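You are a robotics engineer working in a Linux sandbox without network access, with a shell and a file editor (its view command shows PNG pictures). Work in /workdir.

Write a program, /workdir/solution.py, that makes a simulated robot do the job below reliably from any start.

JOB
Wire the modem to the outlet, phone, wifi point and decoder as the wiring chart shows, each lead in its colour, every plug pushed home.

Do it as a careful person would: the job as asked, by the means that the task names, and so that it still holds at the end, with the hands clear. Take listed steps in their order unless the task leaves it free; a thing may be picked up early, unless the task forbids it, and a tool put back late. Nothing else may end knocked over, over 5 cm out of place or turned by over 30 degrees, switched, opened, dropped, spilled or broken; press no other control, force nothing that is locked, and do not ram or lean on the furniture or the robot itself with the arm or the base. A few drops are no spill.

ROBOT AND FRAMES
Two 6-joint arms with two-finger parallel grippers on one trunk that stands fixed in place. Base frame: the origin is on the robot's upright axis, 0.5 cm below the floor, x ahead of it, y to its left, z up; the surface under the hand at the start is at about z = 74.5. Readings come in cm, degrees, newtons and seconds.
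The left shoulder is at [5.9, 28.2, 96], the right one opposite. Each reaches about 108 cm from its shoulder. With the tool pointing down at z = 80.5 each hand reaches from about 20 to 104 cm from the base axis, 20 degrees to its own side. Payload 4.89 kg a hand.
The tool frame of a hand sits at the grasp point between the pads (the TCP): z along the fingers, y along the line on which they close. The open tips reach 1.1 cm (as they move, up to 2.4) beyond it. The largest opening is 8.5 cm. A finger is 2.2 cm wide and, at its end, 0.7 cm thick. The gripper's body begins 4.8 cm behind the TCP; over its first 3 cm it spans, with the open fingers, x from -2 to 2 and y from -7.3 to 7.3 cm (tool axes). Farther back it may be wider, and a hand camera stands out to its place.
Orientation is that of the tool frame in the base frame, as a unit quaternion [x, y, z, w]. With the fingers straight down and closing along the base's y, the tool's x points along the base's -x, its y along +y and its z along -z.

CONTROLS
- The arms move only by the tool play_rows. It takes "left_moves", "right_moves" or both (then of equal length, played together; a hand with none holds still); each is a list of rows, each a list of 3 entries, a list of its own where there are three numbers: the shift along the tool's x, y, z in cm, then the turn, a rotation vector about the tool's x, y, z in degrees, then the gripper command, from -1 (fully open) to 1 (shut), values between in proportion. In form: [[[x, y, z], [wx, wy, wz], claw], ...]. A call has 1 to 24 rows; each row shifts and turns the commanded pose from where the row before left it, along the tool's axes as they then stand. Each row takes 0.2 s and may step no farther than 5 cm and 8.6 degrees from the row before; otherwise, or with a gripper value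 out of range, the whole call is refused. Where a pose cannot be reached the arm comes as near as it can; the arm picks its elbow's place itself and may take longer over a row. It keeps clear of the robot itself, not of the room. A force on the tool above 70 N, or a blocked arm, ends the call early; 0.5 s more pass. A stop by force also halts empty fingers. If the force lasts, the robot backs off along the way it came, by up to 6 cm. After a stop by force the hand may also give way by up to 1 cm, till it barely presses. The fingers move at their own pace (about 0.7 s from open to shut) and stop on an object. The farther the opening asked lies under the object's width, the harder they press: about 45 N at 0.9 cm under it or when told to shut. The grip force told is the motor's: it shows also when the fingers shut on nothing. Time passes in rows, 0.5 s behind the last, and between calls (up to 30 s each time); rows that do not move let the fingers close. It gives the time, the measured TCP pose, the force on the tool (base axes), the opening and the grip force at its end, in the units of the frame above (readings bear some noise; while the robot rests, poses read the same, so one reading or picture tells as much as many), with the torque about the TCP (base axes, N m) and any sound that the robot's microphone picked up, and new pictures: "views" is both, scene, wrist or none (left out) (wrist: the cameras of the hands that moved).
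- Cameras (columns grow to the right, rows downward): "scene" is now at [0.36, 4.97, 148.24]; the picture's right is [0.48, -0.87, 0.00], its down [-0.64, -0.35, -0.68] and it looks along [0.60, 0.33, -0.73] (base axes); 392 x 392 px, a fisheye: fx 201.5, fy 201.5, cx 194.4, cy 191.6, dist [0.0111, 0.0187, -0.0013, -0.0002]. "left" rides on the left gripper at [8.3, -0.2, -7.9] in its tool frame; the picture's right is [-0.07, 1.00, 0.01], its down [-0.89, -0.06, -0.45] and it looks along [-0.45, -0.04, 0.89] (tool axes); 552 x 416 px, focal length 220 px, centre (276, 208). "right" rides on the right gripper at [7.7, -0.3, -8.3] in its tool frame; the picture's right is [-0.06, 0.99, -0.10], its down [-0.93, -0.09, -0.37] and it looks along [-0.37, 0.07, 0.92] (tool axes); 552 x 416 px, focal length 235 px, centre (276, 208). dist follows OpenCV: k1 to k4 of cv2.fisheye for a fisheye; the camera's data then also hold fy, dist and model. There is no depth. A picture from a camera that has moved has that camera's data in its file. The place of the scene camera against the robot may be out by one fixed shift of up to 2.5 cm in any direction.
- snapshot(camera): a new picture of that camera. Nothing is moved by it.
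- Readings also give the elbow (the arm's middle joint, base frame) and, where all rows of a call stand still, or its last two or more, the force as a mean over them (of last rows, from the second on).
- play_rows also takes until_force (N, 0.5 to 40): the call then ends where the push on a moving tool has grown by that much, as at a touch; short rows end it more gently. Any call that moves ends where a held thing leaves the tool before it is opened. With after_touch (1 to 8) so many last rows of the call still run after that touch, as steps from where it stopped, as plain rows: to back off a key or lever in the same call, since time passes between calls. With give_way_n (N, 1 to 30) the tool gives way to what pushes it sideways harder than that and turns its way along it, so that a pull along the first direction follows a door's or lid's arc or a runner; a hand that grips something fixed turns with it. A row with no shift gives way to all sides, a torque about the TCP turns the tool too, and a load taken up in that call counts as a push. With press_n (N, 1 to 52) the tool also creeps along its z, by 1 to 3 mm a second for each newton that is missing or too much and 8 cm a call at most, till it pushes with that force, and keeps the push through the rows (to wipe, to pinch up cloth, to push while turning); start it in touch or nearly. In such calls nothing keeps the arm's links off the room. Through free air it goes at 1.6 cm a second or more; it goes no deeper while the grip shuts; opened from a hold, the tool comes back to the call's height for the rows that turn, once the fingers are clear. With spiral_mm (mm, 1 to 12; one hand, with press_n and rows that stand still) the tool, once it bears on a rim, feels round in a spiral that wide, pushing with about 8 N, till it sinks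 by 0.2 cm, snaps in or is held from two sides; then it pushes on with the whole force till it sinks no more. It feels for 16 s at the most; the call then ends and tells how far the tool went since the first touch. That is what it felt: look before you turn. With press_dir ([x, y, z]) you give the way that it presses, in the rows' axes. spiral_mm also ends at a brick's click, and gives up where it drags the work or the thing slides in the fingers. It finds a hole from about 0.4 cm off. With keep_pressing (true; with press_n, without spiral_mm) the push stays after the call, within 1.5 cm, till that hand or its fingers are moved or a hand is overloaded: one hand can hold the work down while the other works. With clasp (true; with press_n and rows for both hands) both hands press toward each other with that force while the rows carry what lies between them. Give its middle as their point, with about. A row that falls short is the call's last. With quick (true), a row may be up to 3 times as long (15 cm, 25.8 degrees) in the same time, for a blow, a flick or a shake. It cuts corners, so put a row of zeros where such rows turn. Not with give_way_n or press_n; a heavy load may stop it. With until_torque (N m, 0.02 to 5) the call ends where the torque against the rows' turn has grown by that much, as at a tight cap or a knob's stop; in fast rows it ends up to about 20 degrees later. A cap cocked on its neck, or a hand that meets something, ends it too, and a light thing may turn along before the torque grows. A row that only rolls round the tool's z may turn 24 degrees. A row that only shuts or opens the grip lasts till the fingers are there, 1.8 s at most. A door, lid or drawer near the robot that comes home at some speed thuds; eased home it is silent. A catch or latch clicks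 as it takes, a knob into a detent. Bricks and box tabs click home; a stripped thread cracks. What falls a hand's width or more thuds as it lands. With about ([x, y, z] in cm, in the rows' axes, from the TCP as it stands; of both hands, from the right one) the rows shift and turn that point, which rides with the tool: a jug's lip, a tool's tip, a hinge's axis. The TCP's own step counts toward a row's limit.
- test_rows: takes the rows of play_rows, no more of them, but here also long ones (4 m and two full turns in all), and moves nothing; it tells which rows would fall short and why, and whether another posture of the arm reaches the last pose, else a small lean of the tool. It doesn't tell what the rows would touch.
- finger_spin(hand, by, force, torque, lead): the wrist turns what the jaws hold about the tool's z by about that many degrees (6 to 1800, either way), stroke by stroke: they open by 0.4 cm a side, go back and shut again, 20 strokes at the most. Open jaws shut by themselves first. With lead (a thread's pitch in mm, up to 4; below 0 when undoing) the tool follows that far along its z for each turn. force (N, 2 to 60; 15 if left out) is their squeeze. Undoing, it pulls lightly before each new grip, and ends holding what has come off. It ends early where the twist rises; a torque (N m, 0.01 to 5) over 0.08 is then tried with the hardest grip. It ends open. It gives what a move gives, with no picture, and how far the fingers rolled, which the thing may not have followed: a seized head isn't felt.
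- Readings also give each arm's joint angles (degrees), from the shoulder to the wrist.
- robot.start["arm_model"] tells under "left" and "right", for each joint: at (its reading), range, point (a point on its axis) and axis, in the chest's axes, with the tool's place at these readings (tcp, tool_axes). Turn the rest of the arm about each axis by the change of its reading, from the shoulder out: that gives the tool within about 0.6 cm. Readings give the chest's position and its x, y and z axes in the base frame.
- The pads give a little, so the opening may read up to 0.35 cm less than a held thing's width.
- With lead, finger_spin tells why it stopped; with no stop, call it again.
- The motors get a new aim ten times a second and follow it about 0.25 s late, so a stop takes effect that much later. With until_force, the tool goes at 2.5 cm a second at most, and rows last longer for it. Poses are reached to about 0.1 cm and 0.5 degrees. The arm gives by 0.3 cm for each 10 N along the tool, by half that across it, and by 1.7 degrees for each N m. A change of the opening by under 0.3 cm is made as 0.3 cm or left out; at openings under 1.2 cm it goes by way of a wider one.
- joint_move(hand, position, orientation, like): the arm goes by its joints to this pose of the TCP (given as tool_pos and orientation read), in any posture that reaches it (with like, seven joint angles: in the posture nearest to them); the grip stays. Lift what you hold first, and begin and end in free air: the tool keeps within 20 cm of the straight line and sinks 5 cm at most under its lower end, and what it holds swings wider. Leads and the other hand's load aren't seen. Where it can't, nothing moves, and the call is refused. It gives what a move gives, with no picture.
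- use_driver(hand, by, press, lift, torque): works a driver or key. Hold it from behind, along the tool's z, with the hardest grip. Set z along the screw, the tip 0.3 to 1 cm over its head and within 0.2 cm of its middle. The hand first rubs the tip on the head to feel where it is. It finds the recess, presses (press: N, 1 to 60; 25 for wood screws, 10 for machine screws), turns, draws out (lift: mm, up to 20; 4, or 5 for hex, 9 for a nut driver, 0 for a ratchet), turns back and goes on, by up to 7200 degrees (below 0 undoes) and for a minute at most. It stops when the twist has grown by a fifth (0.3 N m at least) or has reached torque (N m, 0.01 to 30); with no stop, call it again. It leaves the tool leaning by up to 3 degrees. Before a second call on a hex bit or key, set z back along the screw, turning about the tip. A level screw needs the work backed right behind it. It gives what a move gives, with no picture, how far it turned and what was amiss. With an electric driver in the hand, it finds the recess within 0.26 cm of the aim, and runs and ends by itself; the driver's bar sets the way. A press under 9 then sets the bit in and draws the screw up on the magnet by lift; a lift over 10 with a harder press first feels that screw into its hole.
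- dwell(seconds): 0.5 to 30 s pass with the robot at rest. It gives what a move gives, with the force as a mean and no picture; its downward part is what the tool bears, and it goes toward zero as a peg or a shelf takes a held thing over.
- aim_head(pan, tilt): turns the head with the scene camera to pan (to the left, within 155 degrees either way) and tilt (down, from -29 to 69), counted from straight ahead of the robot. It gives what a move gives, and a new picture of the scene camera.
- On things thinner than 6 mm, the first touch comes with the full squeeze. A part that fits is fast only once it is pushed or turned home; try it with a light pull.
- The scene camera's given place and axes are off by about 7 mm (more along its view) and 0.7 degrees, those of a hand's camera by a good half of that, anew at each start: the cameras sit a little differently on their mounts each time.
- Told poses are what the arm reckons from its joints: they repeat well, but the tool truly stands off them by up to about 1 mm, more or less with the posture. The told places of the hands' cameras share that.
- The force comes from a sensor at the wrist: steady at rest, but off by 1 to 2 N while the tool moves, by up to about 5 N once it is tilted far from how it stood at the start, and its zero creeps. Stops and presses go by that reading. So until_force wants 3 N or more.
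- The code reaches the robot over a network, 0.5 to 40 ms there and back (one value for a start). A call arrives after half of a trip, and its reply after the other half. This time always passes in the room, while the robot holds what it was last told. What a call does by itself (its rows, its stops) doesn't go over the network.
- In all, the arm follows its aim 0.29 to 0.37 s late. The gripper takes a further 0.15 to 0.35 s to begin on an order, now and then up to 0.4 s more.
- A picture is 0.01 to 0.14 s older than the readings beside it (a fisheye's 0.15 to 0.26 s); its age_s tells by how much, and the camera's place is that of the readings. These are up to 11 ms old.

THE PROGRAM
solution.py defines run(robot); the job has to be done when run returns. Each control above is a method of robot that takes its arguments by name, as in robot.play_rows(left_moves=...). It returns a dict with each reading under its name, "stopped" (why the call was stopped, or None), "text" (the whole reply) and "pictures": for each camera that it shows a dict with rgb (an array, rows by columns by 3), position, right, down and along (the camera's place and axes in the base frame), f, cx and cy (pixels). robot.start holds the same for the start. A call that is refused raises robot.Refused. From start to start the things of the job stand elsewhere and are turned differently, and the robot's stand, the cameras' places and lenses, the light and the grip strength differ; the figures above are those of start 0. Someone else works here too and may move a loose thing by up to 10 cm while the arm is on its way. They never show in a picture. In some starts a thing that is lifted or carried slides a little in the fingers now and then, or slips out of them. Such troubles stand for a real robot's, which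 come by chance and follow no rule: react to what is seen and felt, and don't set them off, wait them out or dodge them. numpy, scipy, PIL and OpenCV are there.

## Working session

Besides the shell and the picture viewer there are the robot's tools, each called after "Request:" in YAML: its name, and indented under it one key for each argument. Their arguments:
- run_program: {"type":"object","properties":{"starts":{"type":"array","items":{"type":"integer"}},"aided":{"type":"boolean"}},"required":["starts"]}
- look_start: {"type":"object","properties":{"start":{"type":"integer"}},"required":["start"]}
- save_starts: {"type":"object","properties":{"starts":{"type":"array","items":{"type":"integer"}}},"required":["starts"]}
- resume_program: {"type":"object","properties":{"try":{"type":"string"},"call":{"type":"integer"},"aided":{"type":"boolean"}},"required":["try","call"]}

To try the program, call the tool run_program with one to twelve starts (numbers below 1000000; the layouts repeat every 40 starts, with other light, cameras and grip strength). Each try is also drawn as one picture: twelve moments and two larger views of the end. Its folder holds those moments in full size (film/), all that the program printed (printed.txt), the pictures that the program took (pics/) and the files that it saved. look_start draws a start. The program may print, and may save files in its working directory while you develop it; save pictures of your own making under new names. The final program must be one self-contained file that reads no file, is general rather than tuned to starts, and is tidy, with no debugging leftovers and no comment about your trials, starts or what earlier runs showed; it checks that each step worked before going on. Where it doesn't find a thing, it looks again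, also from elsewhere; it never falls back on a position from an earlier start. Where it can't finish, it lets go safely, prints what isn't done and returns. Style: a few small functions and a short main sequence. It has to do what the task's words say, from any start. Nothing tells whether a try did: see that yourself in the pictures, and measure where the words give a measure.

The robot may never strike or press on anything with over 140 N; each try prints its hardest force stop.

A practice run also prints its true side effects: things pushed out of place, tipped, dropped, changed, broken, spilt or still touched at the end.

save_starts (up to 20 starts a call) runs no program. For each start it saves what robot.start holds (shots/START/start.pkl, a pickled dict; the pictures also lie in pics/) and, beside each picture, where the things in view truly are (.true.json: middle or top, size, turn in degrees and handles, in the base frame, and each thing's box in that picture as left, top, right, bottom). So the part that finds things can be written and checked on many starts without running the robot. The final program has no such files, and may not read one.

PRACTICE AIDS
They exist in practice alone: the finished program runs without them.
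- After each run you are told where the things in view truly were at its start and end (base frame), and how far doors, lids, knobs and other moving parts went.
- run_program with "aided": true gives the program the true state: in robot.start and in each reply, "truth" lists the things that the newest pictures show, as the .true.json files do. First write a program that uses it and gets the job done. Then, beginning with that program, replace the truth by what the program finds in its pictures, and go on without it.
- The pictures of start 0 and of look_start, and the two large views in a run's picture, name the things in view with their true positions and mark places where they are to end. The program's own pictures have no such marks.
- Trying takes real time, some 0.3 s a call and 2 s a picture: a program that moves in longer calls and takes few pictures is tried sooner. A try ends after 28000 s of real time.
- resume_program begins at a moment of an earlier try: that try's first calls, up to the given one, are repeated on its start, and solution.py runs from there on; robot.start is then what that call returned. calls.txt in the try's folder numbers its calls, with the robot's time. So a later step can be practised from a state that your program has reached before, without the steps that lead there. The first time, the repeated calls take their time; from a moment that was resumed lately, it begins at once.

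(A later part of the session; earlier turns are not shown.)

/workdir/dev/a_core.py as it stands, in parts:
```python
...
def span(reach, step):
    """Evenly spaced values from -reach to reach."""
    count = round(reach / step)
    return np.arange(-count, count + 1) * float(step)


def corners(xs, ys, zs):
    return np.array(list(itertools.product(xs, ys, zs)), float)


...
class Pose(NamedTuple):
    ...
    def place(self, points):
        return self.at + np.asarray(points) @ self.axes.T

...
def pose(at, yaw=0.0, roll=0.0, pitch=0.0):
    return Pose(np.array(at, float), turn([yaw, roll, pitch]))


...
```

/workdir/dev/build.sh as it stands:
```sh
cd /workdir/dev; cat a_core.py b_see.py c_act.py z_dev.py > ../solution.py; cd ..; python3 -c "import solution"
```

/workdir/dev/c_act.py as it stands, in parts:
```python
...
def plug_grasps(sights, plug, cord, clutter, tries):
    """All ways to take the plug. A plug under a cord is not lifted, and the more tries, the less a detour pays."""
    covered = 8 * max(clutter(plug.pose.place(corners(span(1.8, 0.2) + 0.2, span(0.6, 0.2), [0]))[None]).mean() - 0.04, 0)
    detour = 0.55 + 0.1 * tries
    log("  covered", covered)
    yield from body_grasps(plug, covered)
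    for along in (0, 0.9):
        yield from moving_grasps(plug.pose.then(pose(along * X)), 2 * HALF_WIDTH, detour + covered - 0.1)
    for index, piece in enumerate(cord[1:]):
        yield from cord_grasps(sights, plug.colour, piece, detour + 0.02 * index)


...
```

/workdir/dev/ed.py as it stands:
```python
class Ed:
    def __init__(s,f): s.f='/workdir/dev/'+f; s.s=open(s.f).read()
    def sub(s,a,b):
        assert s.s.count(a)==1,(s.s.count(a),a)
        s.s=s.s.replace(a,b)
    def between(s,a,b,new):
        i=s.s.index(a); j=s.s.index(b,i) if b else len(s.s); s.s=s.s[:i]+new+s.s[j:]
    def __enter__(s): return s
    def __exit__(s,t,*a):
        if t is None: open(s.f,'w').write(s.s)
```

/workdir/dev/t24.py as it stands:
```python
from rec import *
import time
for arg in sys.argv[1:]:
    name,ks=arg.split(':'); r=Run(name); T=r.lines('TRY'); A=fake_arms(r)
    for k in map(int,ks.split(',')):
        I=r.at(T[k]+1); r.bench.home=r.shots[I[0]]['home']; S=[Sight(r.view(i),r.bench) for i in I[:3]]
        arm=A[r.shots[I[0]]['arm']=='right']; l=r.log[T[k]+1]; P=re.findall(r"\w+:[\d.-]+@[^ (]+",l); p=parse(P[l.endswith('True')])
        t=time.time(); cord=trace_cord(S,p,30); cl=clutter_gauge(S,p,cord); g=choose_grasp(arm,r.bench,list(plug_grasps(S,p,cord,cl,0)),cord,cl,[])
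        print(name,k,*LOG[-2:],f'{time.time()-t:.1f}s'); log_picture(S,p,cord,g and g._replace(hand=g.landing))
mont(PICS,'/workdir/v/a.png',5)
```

View /workdir/v/a.png

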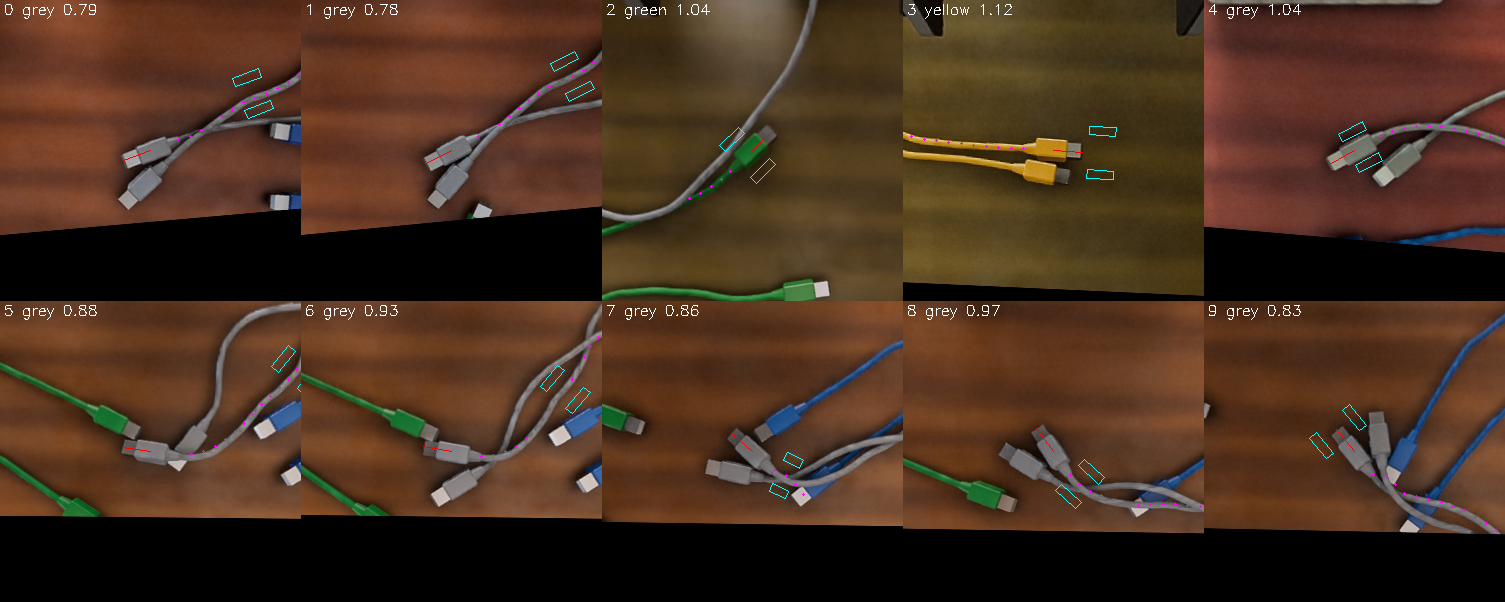

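```bash
cd /workdir/dev; cat > e1.py <<'E'
from ed import Ed
with Ed('c_act.py') as e:
    e.between('    covered = 8 *','    detour =','''    covered = 6 * np.mean(clutter(plug.pose.place(corners(span(1.6, 0.2) - 0.6, span(0.8, 0.2), [0]))[None]) > 0.55)
''')
E
python3 e1.py; sh build.sh; python3 t24.py 016_start15:2,4 016_start11:4,9 016_start12:2 016_start23:1,2,3,4,5 016_start16:3,5 012_start6:6,9
```

```text
016_start15 2   covered 0.12   grasp 0.66 0.69 -16.03,3.63,2.70/111,0,15 2.10 True 4.40 0.2s
016_start15 4   covered 0.12   grasp 0.62 0.63 -22.05,9.63,2.70/117,0,15 2.80 True 4.40 0.2s
016_start11 4   covered 0.16   grasp 0.26 1.17 -17.16,11.86,2.70/-46,0,15 2.80 True 0 0.0s
016_start11 9   covered 0.00   grasp 0.50 0.50 -37.16,0.43,2.70/-93,0,15 2.80 True 4.40 0.1s
016_start12 2   covered 0.00   grasp 0.14 0.33 -11.21,-3.30,3.17/118,0,15 2.10 True 0 0.2s
016_start23 1   covered 0.12   grasp 0.26 0.47 -21.91,1.73,2.93/81,0,30 2.80 True 0 0.2s
016_start23 2   covered 0.00   grasp 0.14 0.86 -21.32,1.82,2.70/80,0,15 2.10 True 0 0.2s
016_start23 3   covered 0.00   grasp 0.50 0.50 -21.94,-5.75,3.15/49,0,15 2.80 True 4.40 0.0s
016_start23 4   covered 0.00   grasp 0.50 0.50 -15.98,0.16,3.04/36,0,15 2.80 True 4.40 0.1s
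016_start23 5   covered 0.00   grasp 0.38 0.49 -23.40,-8.54,2.70/40,0,15 2.80 True 2.60 0.1s
016_start16 3   covered 2.63   grasp 0.57 0.57 -16.67,15.10,2.59/-74,0,5 2.00 False 0.00 0.1s
016_start16 5   covered 1.29   grasp 0.57 0.57 -25.26,20.46,2.59/-113,0,5 2.00 False 0.00 0.2s
012_start6 6   covered 0.00   grasp 0.50 0.50 -16.60,1.02,2.70/-91,-0,15 2.80 True 4.40 0.2s
012_start6 9   covered 0.00   grasp 0.63 0.63 -2.45,-9.24,2.59/45,-0,5 2.00 False 0.00 0.2s
```

Request:
run_program:
  starts: [15,16,23,22,24,25,28,29,30,31,32,33]
  aided: true

```text
start 15: the program ran to its end; ended at 1023 s after 461 calls; force stops 0; side effects: none; picture: runs/017_start15/film.png
truly, at the start (base frame, cm): grey lead middle [87.3, -20.2, 75.1]; grey plug middle [76.6, -10.4, 75.4], turned 41.0 degrees; grey plug middle [85.0, -4.3, 75.4], turned 22.0 degrees; green lead middle [66.8, 12.4, 75.3]; green plug middle [59.9, -0.5, 75.5], turned 163.0 degrees; green plug middle [64.2, -2.0, 75.4], turned 157.0 degrees; blue lead middle [73.2, -23.8, 75.1]; blue plug middle [68.7, -10.0, 75.4], turned 9.0 degrees; blue plug middle [74.0, -8.9, 75.4], turned 3.0 degrees; yellow lead middle [65.5, 13.5, 75.3]; yellow plug middle [72.3, 0.5, 75.5], turned -145.0 degrees; yellow plug middle [76.3, 3.4, 75.4], turned -136.0 degrees
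truly, at the end (base frame, cm): grey lead middle [69.8, 19.2, 76.2]; grey plug middle [78.8, 35.8, 78.2], turned -77.0 degrees; grey plug middle [85.0, 7.1, 78.2], turned -79.0 degrees; green lead middle [70.4, 9.9, 76.4]; green plug middle [81.8, 22.1, 78.2], turned -78.0 degrees; blue lead middle [79.3, -20.1, 76.4]; blue plug middle [93.9, -34.6, 78.2], turned -79.0 degrees; yellow lead middle [75.4, -15.0, 76.4]; yellow plug middle [90.8, -19.9, 78.2], turned -78.0 degrees
missing - truly - tries 16

start 16: the program ran to its end; ended at 818 s after 383 calls; force stops 0; side effects: none; picture: runs/017_start16/film.png
truly, at the start (base frame, cm): grey lead middle [61.5, -10.9, 75.1]; grey plug middle [67.2, 2.4, 75.3], turned -30.0 degrees; grey plug middle [70.0, 1.0, 75.3], turned -27.0 degrees; green lead middle [55.2, 35.6, 75.0]; green plug middle [47.9, 22.5, 75.3], turned 155.0 degrees; green plug middle [57.9, 20.7, 75.3], turned -161.0 degrees; blue lead middle [61.6, -12.1, 75.2]; blue plug middle [55.8, 1.3, 75.3], turned 15.0 degrees; blue plug middle [60.0, 2.4, 75.4], turned 16.0 degrees; yellow lead middle [63.8, 26.0, 75.1]; yellow plug middle [60.4, 11.8, 75.3], turned 177.0 degrees; yellow plug middle [63.7, 12.2, 75.3], turned -166.0 degrees
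truly, at the end (base frame, cm): grey lead middle [60.6, 35.9, 76.7]; grey plug middle [70.6, 52.9, 78.0], turned -80.0 degrees; grey plug middle [75.0, 23.7, 78.0], turned -82.0 degrees; green lead middle [60.7, 27.6, 76.1]; green plug middle [75.6, 19.8, 78.0], turned -82.0 degrees; blue lead middle [67.7, -2.9, 76.3]; blue plug middle [76.1, 15.8, 78.0], turned -81.0 degrees; blue plug middle [81.0, -18.3, 78.0], turned -82.0 degrees; yellow lead middle [64.1, 4.1, 76.3]; yellow plug middle [79.0, -3.5, 78.0], turned -82.0 degrees; yellow plug middle [76.7, 11.9, 78.0], turned -82.0 degrees
missing - truly - tries 10

start 23: the program ran to its end; ended at 669 s after 317 calls; force stops 0; side effects: none; picture: runs/017_start23/film.png
truly, at the start (base frame, cm): grey lead middle [73.0, 19.3, 75.2]; grey plug middle [63.9, 25.7, 75.2], turned 68.0 degrees; grey plug middle [62.5, 28.8, 75.5], turned 3.0 degrees; green lead middle [58.0, 46.1, 74.9]; green plug middle [56.1, 31.5, 75.2], turned 180.0 degrees; green plug middle [60.3, 31.7, 75.2], turned -177.0 degrees; blue lead middle [76.8, 7.5, 74.8]; blue plug middle [64.7, 16.0, 75.2], turned 46.0 degrees; blue plug middle [67.8, 19.1, 75.2], turned 46.0 degrees; yellow lead middle [67.4, 41.9, 74.9]; yellow plug middle [76.0, 30.0, 75.2], turned -137.0 degrees; yellow plug middle [79.2, 33.1, 75.2], turned -134.0 degrees
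truly, at the end (base frame, cm): grey lead middle [70.3, 47.6, 77.0]; grey plug middle [74.2, 64.7, 77.9], turned -75.0 degrees; grey plug middle [81.8, 36.3, 77.9], turned -78.0 degrees; green lead middle [67.0, 38.8, 76.2]; green plug middle [82.8, 32.4, 77.9], turned -75.0 degrees; green plug middle [77.9, 51.2, 77.9], turned -75.0 degrees; blue lead middle [77.4, 8.7, 76.0]; blue plug middle [83.8, 28.4, 77.9], turned -75.0 degrees; blue plug middle [92.5, -4.9, 77.9], turned -76.0 degrees; yellow lead middle [73.2, 13.8, 76.2]; yellow plug middle [84.9, 24.6, 77.9], turned -75.0 degrees
missing - truly - tries 10

start 22: the program ran to its end; ended at 1051 s after 461 calls; force stops 0; side effects: none; picture: runs/017_start22/film.png
truly, at the start (base frame, cm): grey lead middle [72.3, -18.6, 75.1]; grey plug middle [61.3, -4.3, 75.5], turned 29.0 degrees; grey plug middle [87.6, -8.7, 75.5], turned -50.0 degrees; green lead middle [57.9, 28.2, 75.1]; green plug middle [54.9, 13.4, 75.5], turned 178.0 degrees; green plug middle [60.1, 14.4, 75.5], turned 172.0 degrees; blue lead middle [56.0, -7.5, 75.3]; blue plug middle [62.5, 6.4, 75.5], turned -22.0 degrees; blue plug middle [59.9, 4.7, 75.5], turned -9.0 degrees; yellow lead middle [73.2, 16.7, 75.1]; yellow plug middle [78.4, 3.1, 75.5], turned -146.0 degrees; yellow plug middle [81.9, 5.1, 75.5], turned -151.0 degrees
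truly, at the end (base frame, cm): grey lead middle [72.4, 23.9, 76.8]; grey plug middle [82.3, 38.8, 78.2], turned 91.0 degrees; grey plug middle [82.7, 9.3, 78.2], turned 88.0 degrees; green lead middle [69.0, 14.9, 76.3]; green plug middle [82.5, 24.8, 78.1], turned -89.0 degrees; blue lead middle [74.3, -16.0, 76.6]; blue plug middle [83.1, -33.1, 78.2], turned -90.0 degrees; yellow lead middle [69.1, -10.4, 76.4]; yellow plug middle [83.1, -18.1, 78.2], turned -90.0 degrees
missing - truly wifi point tries 15

start 24: the program ran to its end; ended at 670 s after 323 calls; force stops 0; side effects: none; picture: runs/017_start24/film.png
truly, at the start (base frame, cm): grey lead middle [76.6, -34.4, 73.6]; grey plug middle [69.6, -21.4, 74.0], turned 34.0 degrees; grey plug middle [77.1, -20.4, 74.0], turned 44.0 degrees; green lead middle [67.1, 10.8, 73.8]; green plug middle [55.0, 2.3, 74.0], turned 122.0 degrees; green plug middle [59.9, -2.0, 74.0], turned 146.0 degrees; blue lead middle [53.8, -40.6, 73.6]; blue plug middle [55.6, -25.8, 74.0], turned -21.0 degrees; blue plug middle [62.9, -28.6, 74.0], turned -25.0 degrees; yellow lead middle [68.5, -0.4, 73.6]; yellow plug middle [66.9, -14.4, 74.0], turned -178.0 degrees; yellow plug middle [69.1, -15.3, 74.0], turned 175.0 degrees
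truly, at the end (base frame, cm): grey lead middle [68.8, 9.9, 75.0]; grey plug middle [81.5, 23.4, 76.7], turned -92.0 degrees; green lead middle [67.0, 0.6, 74.7]; green plug middle [81.0, 9.4, 76.7], turned -92.0 degrees; blue lead middle [68.1, -30.8, 75.0]; blue plug middle [80.1, -14.1, 76.7], turned -92.0 degrees; blue plug middle [78.5, -48.5, 76.7], turned -93.0 degrees; yellow lead middle [65.6, -24.4, 75.1]; yellow plug middle [79.2, -33.5, 76.7], turned -93.0 degrees; yellow plug middle [79.9, -18.1, 76.7], turned -92.0 degrees
missing - truly - tries 10

start 25: the program ran to its end; ended at 2695 s after 1424 calls; force stops 0; side effects: none; picture: runs/017_start25/film.png
truly, at the start (base frame, cm): grey lead middle [72.5, -29.2, 74.1]; grey plug middle [81.2, -17.9, 74.3], turned -49.0 degrees; grey plug middle [78.0, -16.0, 74.2], turned -13.0 degrees; green lead middle [66.9, 12.4, 73.8]; green plug middle [60.8, -1.5, 74.2], turned 166.0 degrees; green plug middle [73.6, -2.2, 74.2], turned -173.0 degrees; blue lead middle [73.7, -25.8, 74.0]; blue plug middle [62.8, -15.6, 74.2], turned 39.0 degrees; blue plug middle [66.6, -13.1, 74.2], turned 40.0 degrees; yellow lead middle [71.5, 28.1, 73.8]; yellow plug middle [74.6, 13.4, 74.2], turned -175.0 degrees; yellow plug middle [79.8, 17.7, 74.2], turned 176.0 degrees
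truly, at the end (base frame, cm): grey lead middle [73.1, 19.0, 75.3]; grey plug middle [83.9, 5.2, 77.0], turned -88.0 degrees; grey plug middle [82.2, 34.4, 77.0], turned -86.0 degrees; green lead middle [69.9, 9.7, 75.2]; green plug middle [84.1, 1.1, 77.0], turned -87.0 degrees; green plug middle [83.0, 20.5, 77.1], turned -89.0 degrees; blue lead middle [76.3, -21.1, 75.3]; blue plug middle [86.3, -37.5, 77.0], turned -87.0 degrees; blue plug middle [84.4, -3.1, 77.0], turned -86.0 degrees; yellow lead middle [70.4, 27.3, 73.9]; yellow plug middle [74.4, 13.9, 74.2], turned -175.0 degrees; yellow plug middle [80.6, 17.0, 74.4], turned -172.0 degrees
missing LAN 2 decoder truly LAN 2 decoder tries 54

start 28: the program ran to its end; ended at 1006 s after 461 calls; force stops 0; side effects: none; picture: runs/017_start28/film.png
truly, at the start (base frame, cm): grey lead middle [64.5, -37.4, 75.1]; grey plug middle [66.7, -21.3, 75.2], turned 23.0 degrees; grey plug middle [67.1, -28.1, 75.0], turned 23.0 degrees; green lead middle [58.7, 3.6, 74.7]; green plug middle [52.6, -9.4, 75.0], turned 174.0 degrees; green plug middle [62.3, -11.8, 75.0], turned -172.0 degrees; blue lead middle [55.7, -28.6, 74.7]; blue plug middle [51.1, -15.3, 75.0], turned 7.0 degrees; blue plug middle [56.0, -13.5, 75.0], turned 3.0 degrees; yellow lead middle [77.1, 6.7, 74.7]; yellow plug middle [64.8, -1.6, 75.0], turned 134.0 degrees; yellow plug middle [70.6, -7.0, 75.0], turned 142.0 degrees
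truly, at the end (base frame, cm): grey lead middle [77.2, 3.4, 78.5]; grey plug middle [84.8, 14.8, 77.8], turned -104.0 degrees; green lead middle [66.0, -5.2, 76.0]; green plug middle [77.0, -17.8, 77.8], turned -104.0 degrees; blue lead middle [61.1, -35.8, 76.0]; blue plug middle [76.1, -21.7, 77.8], turned -103.0 degrees; blue plug middle [67.8, -55.1, 77.8], turned -104.0 degrees; yellow lead middle [59.7, -29.9, 76.0]; yellow plug middle [71.5, -40.6, 77.8], turned -104.0 degrees; yellow plug middle [75.1, -25.5, 77.8], turned -103.0 degrees
missing - truly - tries 19

start 29: the program ran to its end; ended at 3500 s after 2038 calls; force stops 0; side effects: none; picture: runs/017_start29/film.png
truly, at the start (base frame, cm): grey lead middle [67.0, -20.9, 73.9]; grey plug middle [65.8, -6.2, 74.2], turned -12.0 degrees; grey plug middle [76.5, -8.1, 74.2], turned -27.0 degrees; green lead middle [66.7, 12.1, 74.0]; green plug middle [59.6, -0.6, 74.2], turned 160.0 degrees; green plug middle [63.7, -2.3, 74.2], turned 159.0 degrees; blue lead middle [47.0, -18.5, 73.9]; blue plug middle [52.9, -5.0, 74.2], turned -31.0 degrees; blue plug middle [57.8, -8.3, 74.2], turned -34.0 degrees; yellow lead middle [69.5, 14.4, 74.3]; yellow plug middle [73.5, -0.5, 74.3], turned -159.0 degrees; yellow plug middle [78.1, 3.6, 74.2], turned -167.0 degrees
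truly, at the end (base frame, cm): grey lead middle [71.0, 10.5, 75.3]; grey plug middle [86.5, 22.5, 77.0], turned -102.0 degrees; grey plug middle [80.0, -6.1, 77.0], turned -104.0 degrees; green lead middle [69.8, 2.7, 75.5]; green plug middle [83.4, 8.8, 77.1], turned 77.0 degrees; blue lead middle [63.4, -28.4, 75.0]; blue plug middle [70.4, -47.6, 77.0], turned -105.0 degrees; yellow lead middle [63.5, -20.6, 76.3]; yellow plug middle [73.9, -33.1, 77.0], turned -103.0 degrees; yellow plug middle [77.3, -18.0, 77.0], turned -103.0 degrees
missing - truly decoder wifi point tries 28

start 30: the program ran to its end; ended at 967 s after 459 calls; force stops 0; side effects: none; picture: runs/017_start30/film.png
truly, at the start (base frame, cm): grey lead middle [63.8, -30.5, 75.3]; grey plug middle [65.2, -15.0, 75.6], turned -12.0 degrees; grey plug middle [72.2, -18.9, 75.6], turned -16.0 degrees; green lead middle [51.7, 9.1, 75.3]; green plug middle [44.5, -4.7, 75.6], turned 173.0 degrees; green plug middle [54.8, -5.3, 75.6], turned 172.0 degrees; blue lead middle [56.2, -23.2, 75.3]; blue plug middle [54.6, -9.9, 75.6], turned -18.0 degrees; blue plug middle [59.2, -7.9, 75.6], turned -4.0 degrees; yellow lead middle [69.7, 15.4, 75.3]; yellow plug middle [65.6, 1.1, 75.6], turned 161.0 degrees; yellow plug middle [69.2, 2.0, 75.6], turned 149.0 degrees
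truly, at the end (base frame, cm): grey lead middle [64.0, 9.5, 77.3]; grey plug middle [76.8, 21.8, 78.3], turned -96.0 degrees; grey plug middle [73.3, -7.6, 78.4], turned -99.0 degrees; green lead middle [60.5, -0.5, 76.7]; green plug middle [75.3, 7.9, 78.3], turned -97.0 degrees; blue lead middle [59.2, -31.1, 76.4]; blue plug middle [68.0, -49.6, 78.3], turned -98.0 degrees; yellow lead middle [58.7, -26.4, 76.9]; yellow plug middle [70.0, -34.7, 78.3], turned -97.0 degrees
missing - truly - tries 15

start 31: the program ran to its end; ended at 864 s after 374 calls; force stops 0; side effects: none; picture: runs/017_start31/film.png
truly, at the start (base frame, cm): grey lead middle [79.4, -20.9, 74.9]; grey plug middle [68.5, -10.9, 75.3], turned 36.0 degrees; grey plug middle [75.1, -6.4, 75.3], turned 29.0 degrees; green lead middle [61.4, 3.3, 74.9]; green plug middle [57.1, -9.9, 75.3], turned 172.0 degrees; green plug middle [60.4, -11.8, 75.3], turned 175.0 degrees; blue lead middle [67.2, -27.5, 74.9]; blue plug middle [55.8, -16.3, 75.3], turned 37.0 degrees; blue plug middle [66.5, -12.8, 75.3], turned 32.0 degrees; yellow lead middle [77.9, 22.2, 74.9]; yellow plug middle [75.6, 8.8, 75.3], turned -171.0 degrees; yellow plug middle [81.0, 7.1, 75.3], turned -163.0 degrees
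truly, at the end (base frame, cm): grey lead middle [74.3, 9.5, 76.2]; grey plug middle [87.0, 24.0, 78.0], turned -90.0 degrees; green lead middle [72.8, 0.8, 76.2]; green plug middle [86.7, 10.0, 78.0], turned -91.0 degrees; blue lead middle [78.1, -30.2, 75.9]; blue plug middle [85.0, -47.9, 78.0], turned -92.0 degrees; blue plug middle [86.1, -13.4, 78.0], turned -91.0 degrees; yellow lead middle [73.6, -24.5, 76.6]; yellow plug middle [85.5, -32.9, 78.0], turned -92.0 degrees; yellow plug middle [85.9, -17.4, 78.0], turned -92.0 degrees
missing - truly - tries 12

start 32: the program ran to its end; ended at 722 s after 332 calls; force stops 0; side effects: none; picture: runs/017_start32/film.png
truly, at the start (base frame, cm): grey lead middle [73.5, -12.0, 74.8]; grey plug middle [72.6, 2.1, 75.2], turned -13.0 degrees; grey plug middle [79.2, 2.1, 75.2], turned -29.0 degrees; green lead middle [63.3, 25.3, 74.8]; green plug middle [55.7, 12.1, 75.2], turned 161.0 degrees; green plug middle [60.9, 11.3, 75.2], turned 153.0 degrees; blue lead middle [48.3, -9.7, 74.8]; blue plug middle [54.9, 5.6, 75.2], turned -33.0 degrees; blue plug middle [62.6, -5.7, 75.2], turned -47.0 degrees; yellow lead middle [70.5, 12.3, 74.8]; yellow plug middle [65.8, -1.5, 75.2], turned 143.0 degrees; yellow plug middle [69.6, -2.1, 75.2], turned 167.0 degrees
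truly, at the end (base frame, cm): grey lead middle [73.0, 21.3, 76.3]; grey plug middle [88.3, 33.3, 78.0], turned -101.0 degrees; grey plug middle [82.1, 4.7, 78.0], turned -104.0 degrees; green lead middle [70.0, 13.6, 76.0]; green plug middle [81.2, 0.6, 78.0], turned -102.0 degrees; green plug middle [85.3, 19.6, 78.0], turned -102.0 degrees; blue lead middle [65.7, -17.8, 76.1]; blue plug middle [80.3, -3.4, 78.0], turned -102.0 degrees; blue plug middle [72.9, -37.0, 78.0], turned -103.0 degrees; yellow lead middle [66.2, -13.3, 76.4]; yellow plug middle [76.1, -22.4, 78.0], turned -102.0 degrees; yellow plug middle [79.4, -7.4, 78.0], turned -103.0 degrees
missing - truly wifi point tries 10

start 33: the program ran to its end; ended at 772 s after 382 calls; force stops 0; side effects: none; picture: runs/017_start33/film.png
truly, at the start (base frame, cm): grey lead middle [75.5, -9.7, 74.1]; grey plug middle [81.2, 3.3, 74.5], turned -32.0 degrees; grey plug middle [82.9, 2.9, 74.4], turned -19.0 degrees; green lead middle [51.7, 20.7, 74.1]; green plug middle [59.7, 7.1, 74.4], turned -147.0 degrees; green plug middle [65.8, 16.1, 74.4], turned -126.0 degrees; blue lead middle [63.0, -14.2, 74.1]; blue plug middle [70.0, -0.8, 74.4], turned -40.0 degrees; blue plug middle [73.7, -4.6, 74.4], turned -32.0 degrees; yellow lead middle [81.9, 26.8, 74.1]; yellow plug middle [77.5, 12.8, 74.4], turned 162.0 degrees; yellow plug middle [82.2, 12.5, 74.4], turned 158.0 degrees
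truly, at the end (base frame, cm): grey lead middle [74.8, 22.7, 75.7]; grey plug middle [86.4, 9.4, 77.3], turned -85.0 degrees; grey plug middle [83.3, 38.5, 77.3], turned -83.0 degrees; green lead middle [72.3, 14.9, 75.4]; green plug middle [86.8, 5.3, 77.2], turned -84.0 degrees; green plug middle [84.8, 24.6, 77.3], turned -84.0 degrees; blue lead middle [77.8, -17.0, 75.4]; blue plug middle [87.3, 1.2, 77.2], turned -84.0 degrees; blue plug middle [90.7, -33.0, 77.3], turned -85.0 degrees; yellow lead middle [75.5, -12.0, 75.8]; yellow plug middle [89.2, -18.1, 77.2], turned 96.0 degrees
missing - truly - tries 14
```

```bash
cd /workdir; ls; ls dev; wc -l dev/*.py; cat dev/a_core.py
```

```text
dev
pics
runs
shots
solution.py
start0
v
C0.pkl
E6.pkl
E6b.pkl
F6.pkl
a_core.py
b_see.py
b_see_old.txt
base.py
build.sh
c_act.py
calib.py
cam.py
data.py
e1.py
ed.py
mont.py
off.py
old
p1.py
plan.py
rec.py
resume.py
s.sh
show.py
t1.py
t10.py
t11.py
t12.py
t13.py
t14.py
t15.py
t16.py
t17.py
t18.py
t19.py
t2.py
t20.py
t21.py
t22.py
t23.py
t24.py
t3.py
t4.py
t5.py
t6.py
t7.py
t8.py
t9.py
z_dev.py
z_exp.py
  321 dev/a_core.py
  171 dev/b_see.py
   53 dev/base.py
  585 dev/c_act.py
   68 dev/calib.py
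   28 dev/cam.py
    9 dev/data.py
    4 dev/e1.py
   10 dev/ed.py
   14 dev/mont.py
   30 dev/off.py
  107 dev/p1.py
   14 dev/plan.py
   27 dev/rec.py
   22 dev/resume.py
   30 dev/show.py
   11 dev/t1.py
   16 dev/t10.py
   23 dev/t11.py
   23 dev/t12.py
   17 dev/t13.py
   24 dev/t14.py
   22 dev/t15.py
   20 dev/t16.py
   15 dev/t17.py
   20 dev/t18.py
   11 dev/t19.py
    6 dev/t2.py
   12 dev/t20.py
   15 dev/t21.py
   17 dev/t22.py
    8 dev/t23.py
   10 dev/t24.py
   24 dev/t3.py
   31 dev/t4.py
   10 dev/t5.py
   11 dev/t6.py
   12 dev/t7.py
   16 dev/t8.py
   17 dev/t9.py
   61 dev/z_dev.py
   31 dev/z_exp.py
 1976 total
"""Wires the modem to the outlet, phone, wifi point and decoder.

Lengths are in cm, angles in degrees. Once the modem is found, all work is done in the bench
frame: its origin is on the table under the modem's ports, x points into the sockets, z up.
"""
import itertools
from typing import NamedTuple

import cv2
import numpy as np
from scipy.optimize import least_squares
from scipy.spatial import cKDTree
from scipy.spatial.transform import Rotation

X, Y, Z = np.eye(3)

# The kit at scale 1. The scale of this kit is measured from the spacing of the modem's ports.
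PORTS = {"DSL": 6.0, "PHONE": 2.0, "LAN 1": -2.0, "LAN 2": -6.0}
SOCKET_SIZE = (1.3, 0.95)
SOCKET_HEIGHT = 3.44

REACH = 88.0
WIDE = 8.5


def unit(vector):
    return vector / np.linalg.norm(vector, axis=-1, keepdims=True)


def heading(yaw):
    return np.stack([np.cos(np.radians(yaw)), np.sin(np.radians(yaw)), np.zeros_like(yaw)], -1)


def bearing(vector):
    return np.degrees(np.arctan2(vector[1], vector[0]))


def wrap(angle, around=0.0):
    return (angle - around + 180) % 360 - 180 + around


def span(reach, step):
    """Evenly spaced values from -reach to reach."""
    count = round(reach / step)
    return np.arange(-count, count + 1) * float(step)


def corners(xs, ys, zs):
    return np.array(list(itertools.product(xs, ys, zs)), float)


def turn(angles):
    """The rotation for (yaw, roll, pitch); pitch lifts the x axis."""
    return Rotation.from_euler("ZXY", np.multiply(angles, [1, 1, -1]), degrees=True).as_matrix()


def angles_of(axes):
    return Rotation.from_matrix(axes).as_euler("ZXY", degrees=True) * [1, 1, -1]


class Pose(NamedTuple):
    """A place and its axes. A hand's x points away from its camera and its z up the fingers."""
    at: np.ndarray
    axes: np.ndarray

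    def place(self, points):
        return self.at + np.asarray(points) @ self.axes.T

    def then(self, other):
        return Pose(self.place(other.at), self.axes @ other.axes)

    def inverse(self):
        return Pose(-self.at @ self.axes, self.axes.T)

    def shifted(self, shift):
        return Pose(self.at + shift, self.axes)


def pose(at, yaw=0.0, roll=0.0, pitch=0.0):
    return Pose(np.array(at, float), turn([yaw, roll, pitch]))


def told_camera(picture):
    return Pose(picture["position"], np.column_stack([picture[k] for k in ("right", "down", "along")]))


class View:
    """A hand camera's picture and the pose that it was taken from."""

    def __init__(self, picture, frame, mount_error):
        self.picture, self.rgb = picture, picture["rgb"]
        self.camera = frame.then(told_camera(picture)).then(mount_error)

    def pixels(self, points):
        local = (points - self.camera.at) @ self.camera.axes
        middle = np.array([self.picture["cx"], self.picture["cy"]]) - 0.5
        return middle + self.picture["f"] * local[..., :2] / np.maximum(local[..., 2:], 0.1)

    def sample(self, image, grid):
        return cv2.remap(image, self.pixels(grid).astype(np.float32), None, cv2.INTER_LINEAR)

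    def fill(self, image, points, value):
        """Paints the outline of the solid that these points span."""
        cv2.fillConvexPoly(image, cv2.convexHull(self.pixels(points).round().astype(np.int32)), value)


TOOL_AXES = np.diag([-1.0, 1.0, -1.0])


class Arm:
    """One arm with its gripper and camera. frame takes its readings to the working frame."""

    def __init__(self, robot, name, side):
        self.robot, self.name, self.side = robot, name, side
        self.frame = self.mount_error = pose([0, 0, 0])
        self.claw, self.snagged, self.snapped = -1.0, False, False
        self.read(robot.start)
        self.camera = self.hand.inverse().then(self.look().camera)

    def read(self, reply):
        self.reply = reply
        self.opening = reply[f"{self.name}_opening"]
        self.snapped |= "snap" in str(reply.get("heard"))
        return not reply["stopped"]

    @property
    def hand(self):
        axes = Rotation.from_quat(self.reply[f"{self.name}_orientation"]).as_matrix() @ TOOL_AXES
        return self.frame.then(Pose(np.array(self.reply[f"{self.name}_tool_pos"]), axes))

    @property
    def force(self):
        return self.frame.axes @ self.reply[f"{self.name}_wrist_force"]

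    def look(self):
        return View(self.robot.snapshot(camera=self.name)["pictures"][self.name], self.frame, self.mount_error)

    def stretch(self, hand):
        """Distance and direction in which the arm has to stretch for this pose."""
        column = self.robot.start["arm_model"][self.name]["point"][0]
        out = hand.place([0, 0, 24]) - self.frame.place(np.add(column, self.robot.start["chest position"]))
        return np.linalg.norm(out), bearing(out) + self.side * np.degrees(13.3 / np.linalg.norm(out[:2]))

    def angles(self, hand):
        """Yaw, roll and pitch, with the yaw counted the way that the wrist can turn."""
        yaw, roll, pitch = angles_of(hand.axes)
        return np.array([wrap(yaw, self.stretch(hand)[1]), roll, pitch])

    def reaches(self, hand, spare=0.0):
        distance, direction = self.stretch(hand)
        apart = np.linalg.norm((hand.at - self.parking(-self.side).at)[:2])
        twist = abs(self.angles(hand)[0] - direction)
        return distance < REACH - spare and twist < 165 - 3 * spare and apart > 26 + spare / 2

    def play(self, rows, **options):
        return self.read(self.robot.play_rows(**{f"{self.name}_moves": rows}, **options))

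    def rest(self, rows=1, **options):
        return self.play([[[0, 0, 0], [0, 0, 0], self.claw]] * rows, **options)

    def open(self, width):
        """Sets the opening that the fingers take with the next move."""
        self.claw = 1 - 2 * width / WIDE

    def grip(self, width):
        self.open(width)
        self.rest()

    def roll(self, angle):
        count = int(np.ceil(abs(angle) / 8))
        self.play([[[0, 0, 0], [0, 0, angle / count], self.claw]] * count)

    def push(self, force, rows=3, **options):
        """Presses toward the sockets."""
        self.rest(rows, press_n=force, press_dir=(TOOL_AXES @ self.hand.axes[0]).tolist(), **options)

    def rows_to(self, goal, step):
        start = self.hand
        first, last = self.angles(start), self.angles(goal)
        count = int(np.ceil(max(np.linalg.norm(goal.at - start.at) / step, abs(last - first).sum() / 8, 1)))
        shares = np.cumsum([0] + [1] * count + [0.5, 0.15] * (count > 1))
        path = [pose(start.at + share * (goal.at - start.at), *(first + share * (last - first)))
                for share in shares / shares[-1]]
        steps = [a.inverse().then(b) for a, b in itertools.pairwise(path)]
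        return [[(TOOL_AXES @ s.at).tolist(),
                 (TOOL_AXES @ Rotation.from_matrix(s.axes).as_rotvec(degrees=True)).tolist(), self.claw]
                for s in steps]

    def go(self, goal, step=4.5, **options):
        """Moves straight to the pose. False if something stopped the hand on the way."""
        rows = self.rows_to(goal, step)
        moved = all(self.play(rows[i:i + 24], **options) for i in range(0, len(rows), 24))
        log_move(self, goal, moved, options)
        return moved and np.linalg.norm(self.hand.at - goal.at) < 1

    def aimed(self, eye, target, spin=0.0):
        """The hand's pose that puts its camera at eye, looking at target."""
        along = unit(np.subtract(target, eye))
        right = unit(np.cross(Z, along))
        camera = Pose(np.array(eye, float), np.column_stack([right, np.cross(along, right), along]) @ turn([spin, 0, 0]))
        return camera.then(self.camera.inverse())

    def look_from(self, hand):
        self.open(WIDE)
        self.go(hand)
        return self.look()

    def parking(self, side):
        return self.frame.then(pose([38, 40 * side, 108]))

    def park(self):
        goal = self.parking(self.side)
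        if np.linalg.norm(goal.at - self.hand.at) > 3:
            self.open(WIDE)
            self.go(goal)


def pattern(cell, half_width, half_height, boxes):
    """A template made of boxes, each given as (y, z, width, height, brightness)."""
    y, z = np.meshgrid(span(half_width, cell), span(half_height, cell))
    image = sum(value * np.clip((width / 2 - abs(y - at_y)) / cell + 0.5, 0, 1)
                * np.clip((height / 2 - abs(z - at_z)) / cell + 0.5, 0, 1)
                for at_y, at_z, width, height, value in boxes)
    return cell, cv2.GaussianBlur(image.astype(np.float32), None, max(0.07 / cell, 0.7))


MODEM_FACE = pattern(0.2, 7.6, 2.0, [box for y in PORTS.values()
                                     for box in ((y, 0, *SOCKET_SIZE, -1), (y, 1.5, 2.7, 0.8, -0.3))])
WHITE_FACE = pattern(0.1, 2.2, 2.2, [(0, 0, *SOCKET_SIZE, -1), (0, 1.6, 2.7, 0.8, -0.3)])
BLACK_FACE = pattern(0.1, 2.2, 2.2, [(0, 0, *SOCKET_SIZE, -0.6), (0, 0, 1.5, 1.15, 0.4), (0, 1.6, 2.7, 0.8, 1)])
WHITE_SOCKET = pattern(0.03, 1.3, 1.0, [(0, 0, *SOCKET_SIZE, -1)])
BLACK_SOCKET = pattern(0.03, 1.2, 0.9, [(0, 0, 1.22, 0.87, -1), (0, 0, 1.45, 1.1, 1)])


def sweep(views, sought, centre, reach, yaws=(0.0,), slack=0):
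    """Score, place and yaw of the upright face near centre on which the views best show a pattern."""
    cell, template = sought
    greys = [cv2.cvtColor(view.rgb, cv2.COLOR_RGB2GRAY).astype(np.float32) for view in views]
    rows, columns = np.array(template.shape) // 2
    y, z = np.meshgrid(span(reach[1] + columns * cell, cell), span(reach[2] + rows * cell, cell))
    best = (-1.0, centre, 0.0)
    for yaw, depth in itertools.product(yaws, span(reach[0], cell * (2 + slack))):
        grid = centre + depth * heading(yaw) + y[..., None] * heading(yaw + 90) + z[..., None] * Z
        scores = [cv2.matchTemplate(view.sample(grey, grid), template, cv2.TM_CCOEFF_NORMED)
                  for view, grey in zip(views, greys)]
        score = np.mean([0.2 * s + 0.8 * cv2.dilate(s, np.ones((2 * slack + 1,) * 2)) for s in scores], 0)
        row, column = np.unravel_index(score.argmax(), score.shape)
        if score[row, column] > best[0]:
            best = (score[row, column], grid[row + rows, column + columns], yaw)
    return best


def find_modem(arms):
    """A first guess at the bench frame, in the base frame, from a picture of each hand."""
    for back, height in ((45, 102), (50, 96), (40, 108)):
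        views = [arm.look_from(arm.aimed([back, 18 * arm.side, height], [85, 8 * arm.side, 88])) for arm in arms]
        score, centre, yaw = sweep(views, MODEM_FACE, np.array([85, 0, 78]), (22, 42, 1.8), span(28, 4), slack=2)
        log("modem", score, centre, yaw)
        if score > 0.55:
            return pose(centre - SOCKET_HEIGHT * Z, yaw)
    raise GiveUp("the modem was not found")


def port_sightings(view):
    """(y of the port, its pixel) for each port of the modem, if the view shows its whole face."""
    whole, centre, yaw = sweep([view], MODEM_FACE, SOCKET_HEIGHT * Z, (2, 2, 1.6), span(6, 3))
    found = [(y, *sweep([view], WHITE_SOCKET, centre + y * heading(yaw + 90), (0, 0.7, 0.6), [yaw])[:2])
             for y in PORTS.values()]
    return [(y, view.pixels(at)) for y, score, at in found if whole > 0.65 and score > 0.85]


def calibrate(arm, views):
    """Fits the bench frame and the camera's mount error to the ports as seen. Gives the kit's scale."""
    sightings = [(view.picture, y, pixel) for view in views for y, pixel in port_sightings(view)]

    def unpack(x):
        return pose(x[:3], x[3]).then(arm.frame), pose(x[4:7], *x[7:10]), 1 + x[10] / 10

    def misfit(x):
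        frame, mount_error, scale = unpack(x)
        return np.concatenate([View(picture, frame, mount_error).pixels(scale * (y * Y + SOCKET_HEIGHT * Z)) - pixel
                               for picture, y, pixel in sightings] + [0.3 * x[4:], 0.01 * x[:4]])

    fit = least_squares(misfit, least_squares(misfit, np.zeros(11), loss="soft_l1").x, loss="cauchy", f_scale=0.7)
    log("calibrate", arm.name, len(sightings), np.median(abs(fit.fun)), abs(fit.fun).max(), fit.x)
    if len(sightings) < 18 or np.percentile(abs(fit.fun), 90) > 0.7 or abs(fit.x[4:]).max() > 2:
        return None
    arm.frame, arm.mount_error, scale = unpack(fit.x)
    return scale


class GiveUp(Exception):
    """The job cannot go on."""


DEVICES = {"outlet": (WHITE_FACE, WHITE_SOCKET, 36), "phone": (BLACK_FACE, BLACK_SOCKET, 21),
           "decoder": (BLACK_FACE, BLACK_SOCKET, -21), "wifi point": (WHITE_FACE, WHITE_SOCKET, -36)}
STATIONS = [((-34, 12, 20), 6, 0), ((-19, -10, 12), 0, 0), ((-16, 2, 22), 0, 0), ((-23, 2, 14), 0, 45),
            ((-23, 4, 14), 0, -45), ((-19, 14, 11), 4, 0), ((-19, 12, 11), 19, 0), ((-19, 26, 10), 28, 0), ((-19, 38, 10), 30, 0)]


def survey_side(arm):
    """Calibrates the arm's camera and finds the sockets of the modem and of the devices on its side."""
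    for shift in ([0, 0, 0], [-2, 2, 3], [1, -2, 5]):
        views = [arm.look_from(arm.aimed(np.add(eye, shift) * [1, arm.side, 1], [0, y * arm.side, 6], spin))
                 for eye, y, spin in STATIONS]
        scale = calibrate(arm, views)
        if scale is None:
            continue
        views = [View(view.picture, arm.frame, arm.mount_error) for view in views[-3:]]
        sockets = {name: scale * (y * Y + SOCKET_HEIGHT * Z) for name, y in PORTS.items()}
        for name, (face, socket, y) in DEVICES.items():
            if y * arm.side > 0:
                score, at, _ = sweep(views, face, y * Y + SOCKET_HEIGHT * Z, (3, 6, 0.8))
                fine, at, _ = sweep(views, socket, at, (0.4, 0.3, 0.3))
                log(name, score, fine, at, scale * SOCKET_HEIGHT)
                if min(score, fine) > 0.5:
                    sockets[name] = at
        if len(sockets) == len(PORTS) + 2:
            return scale, sockets
    raise GiveUp(f"the sockets on the {arm.name} were not found")
```

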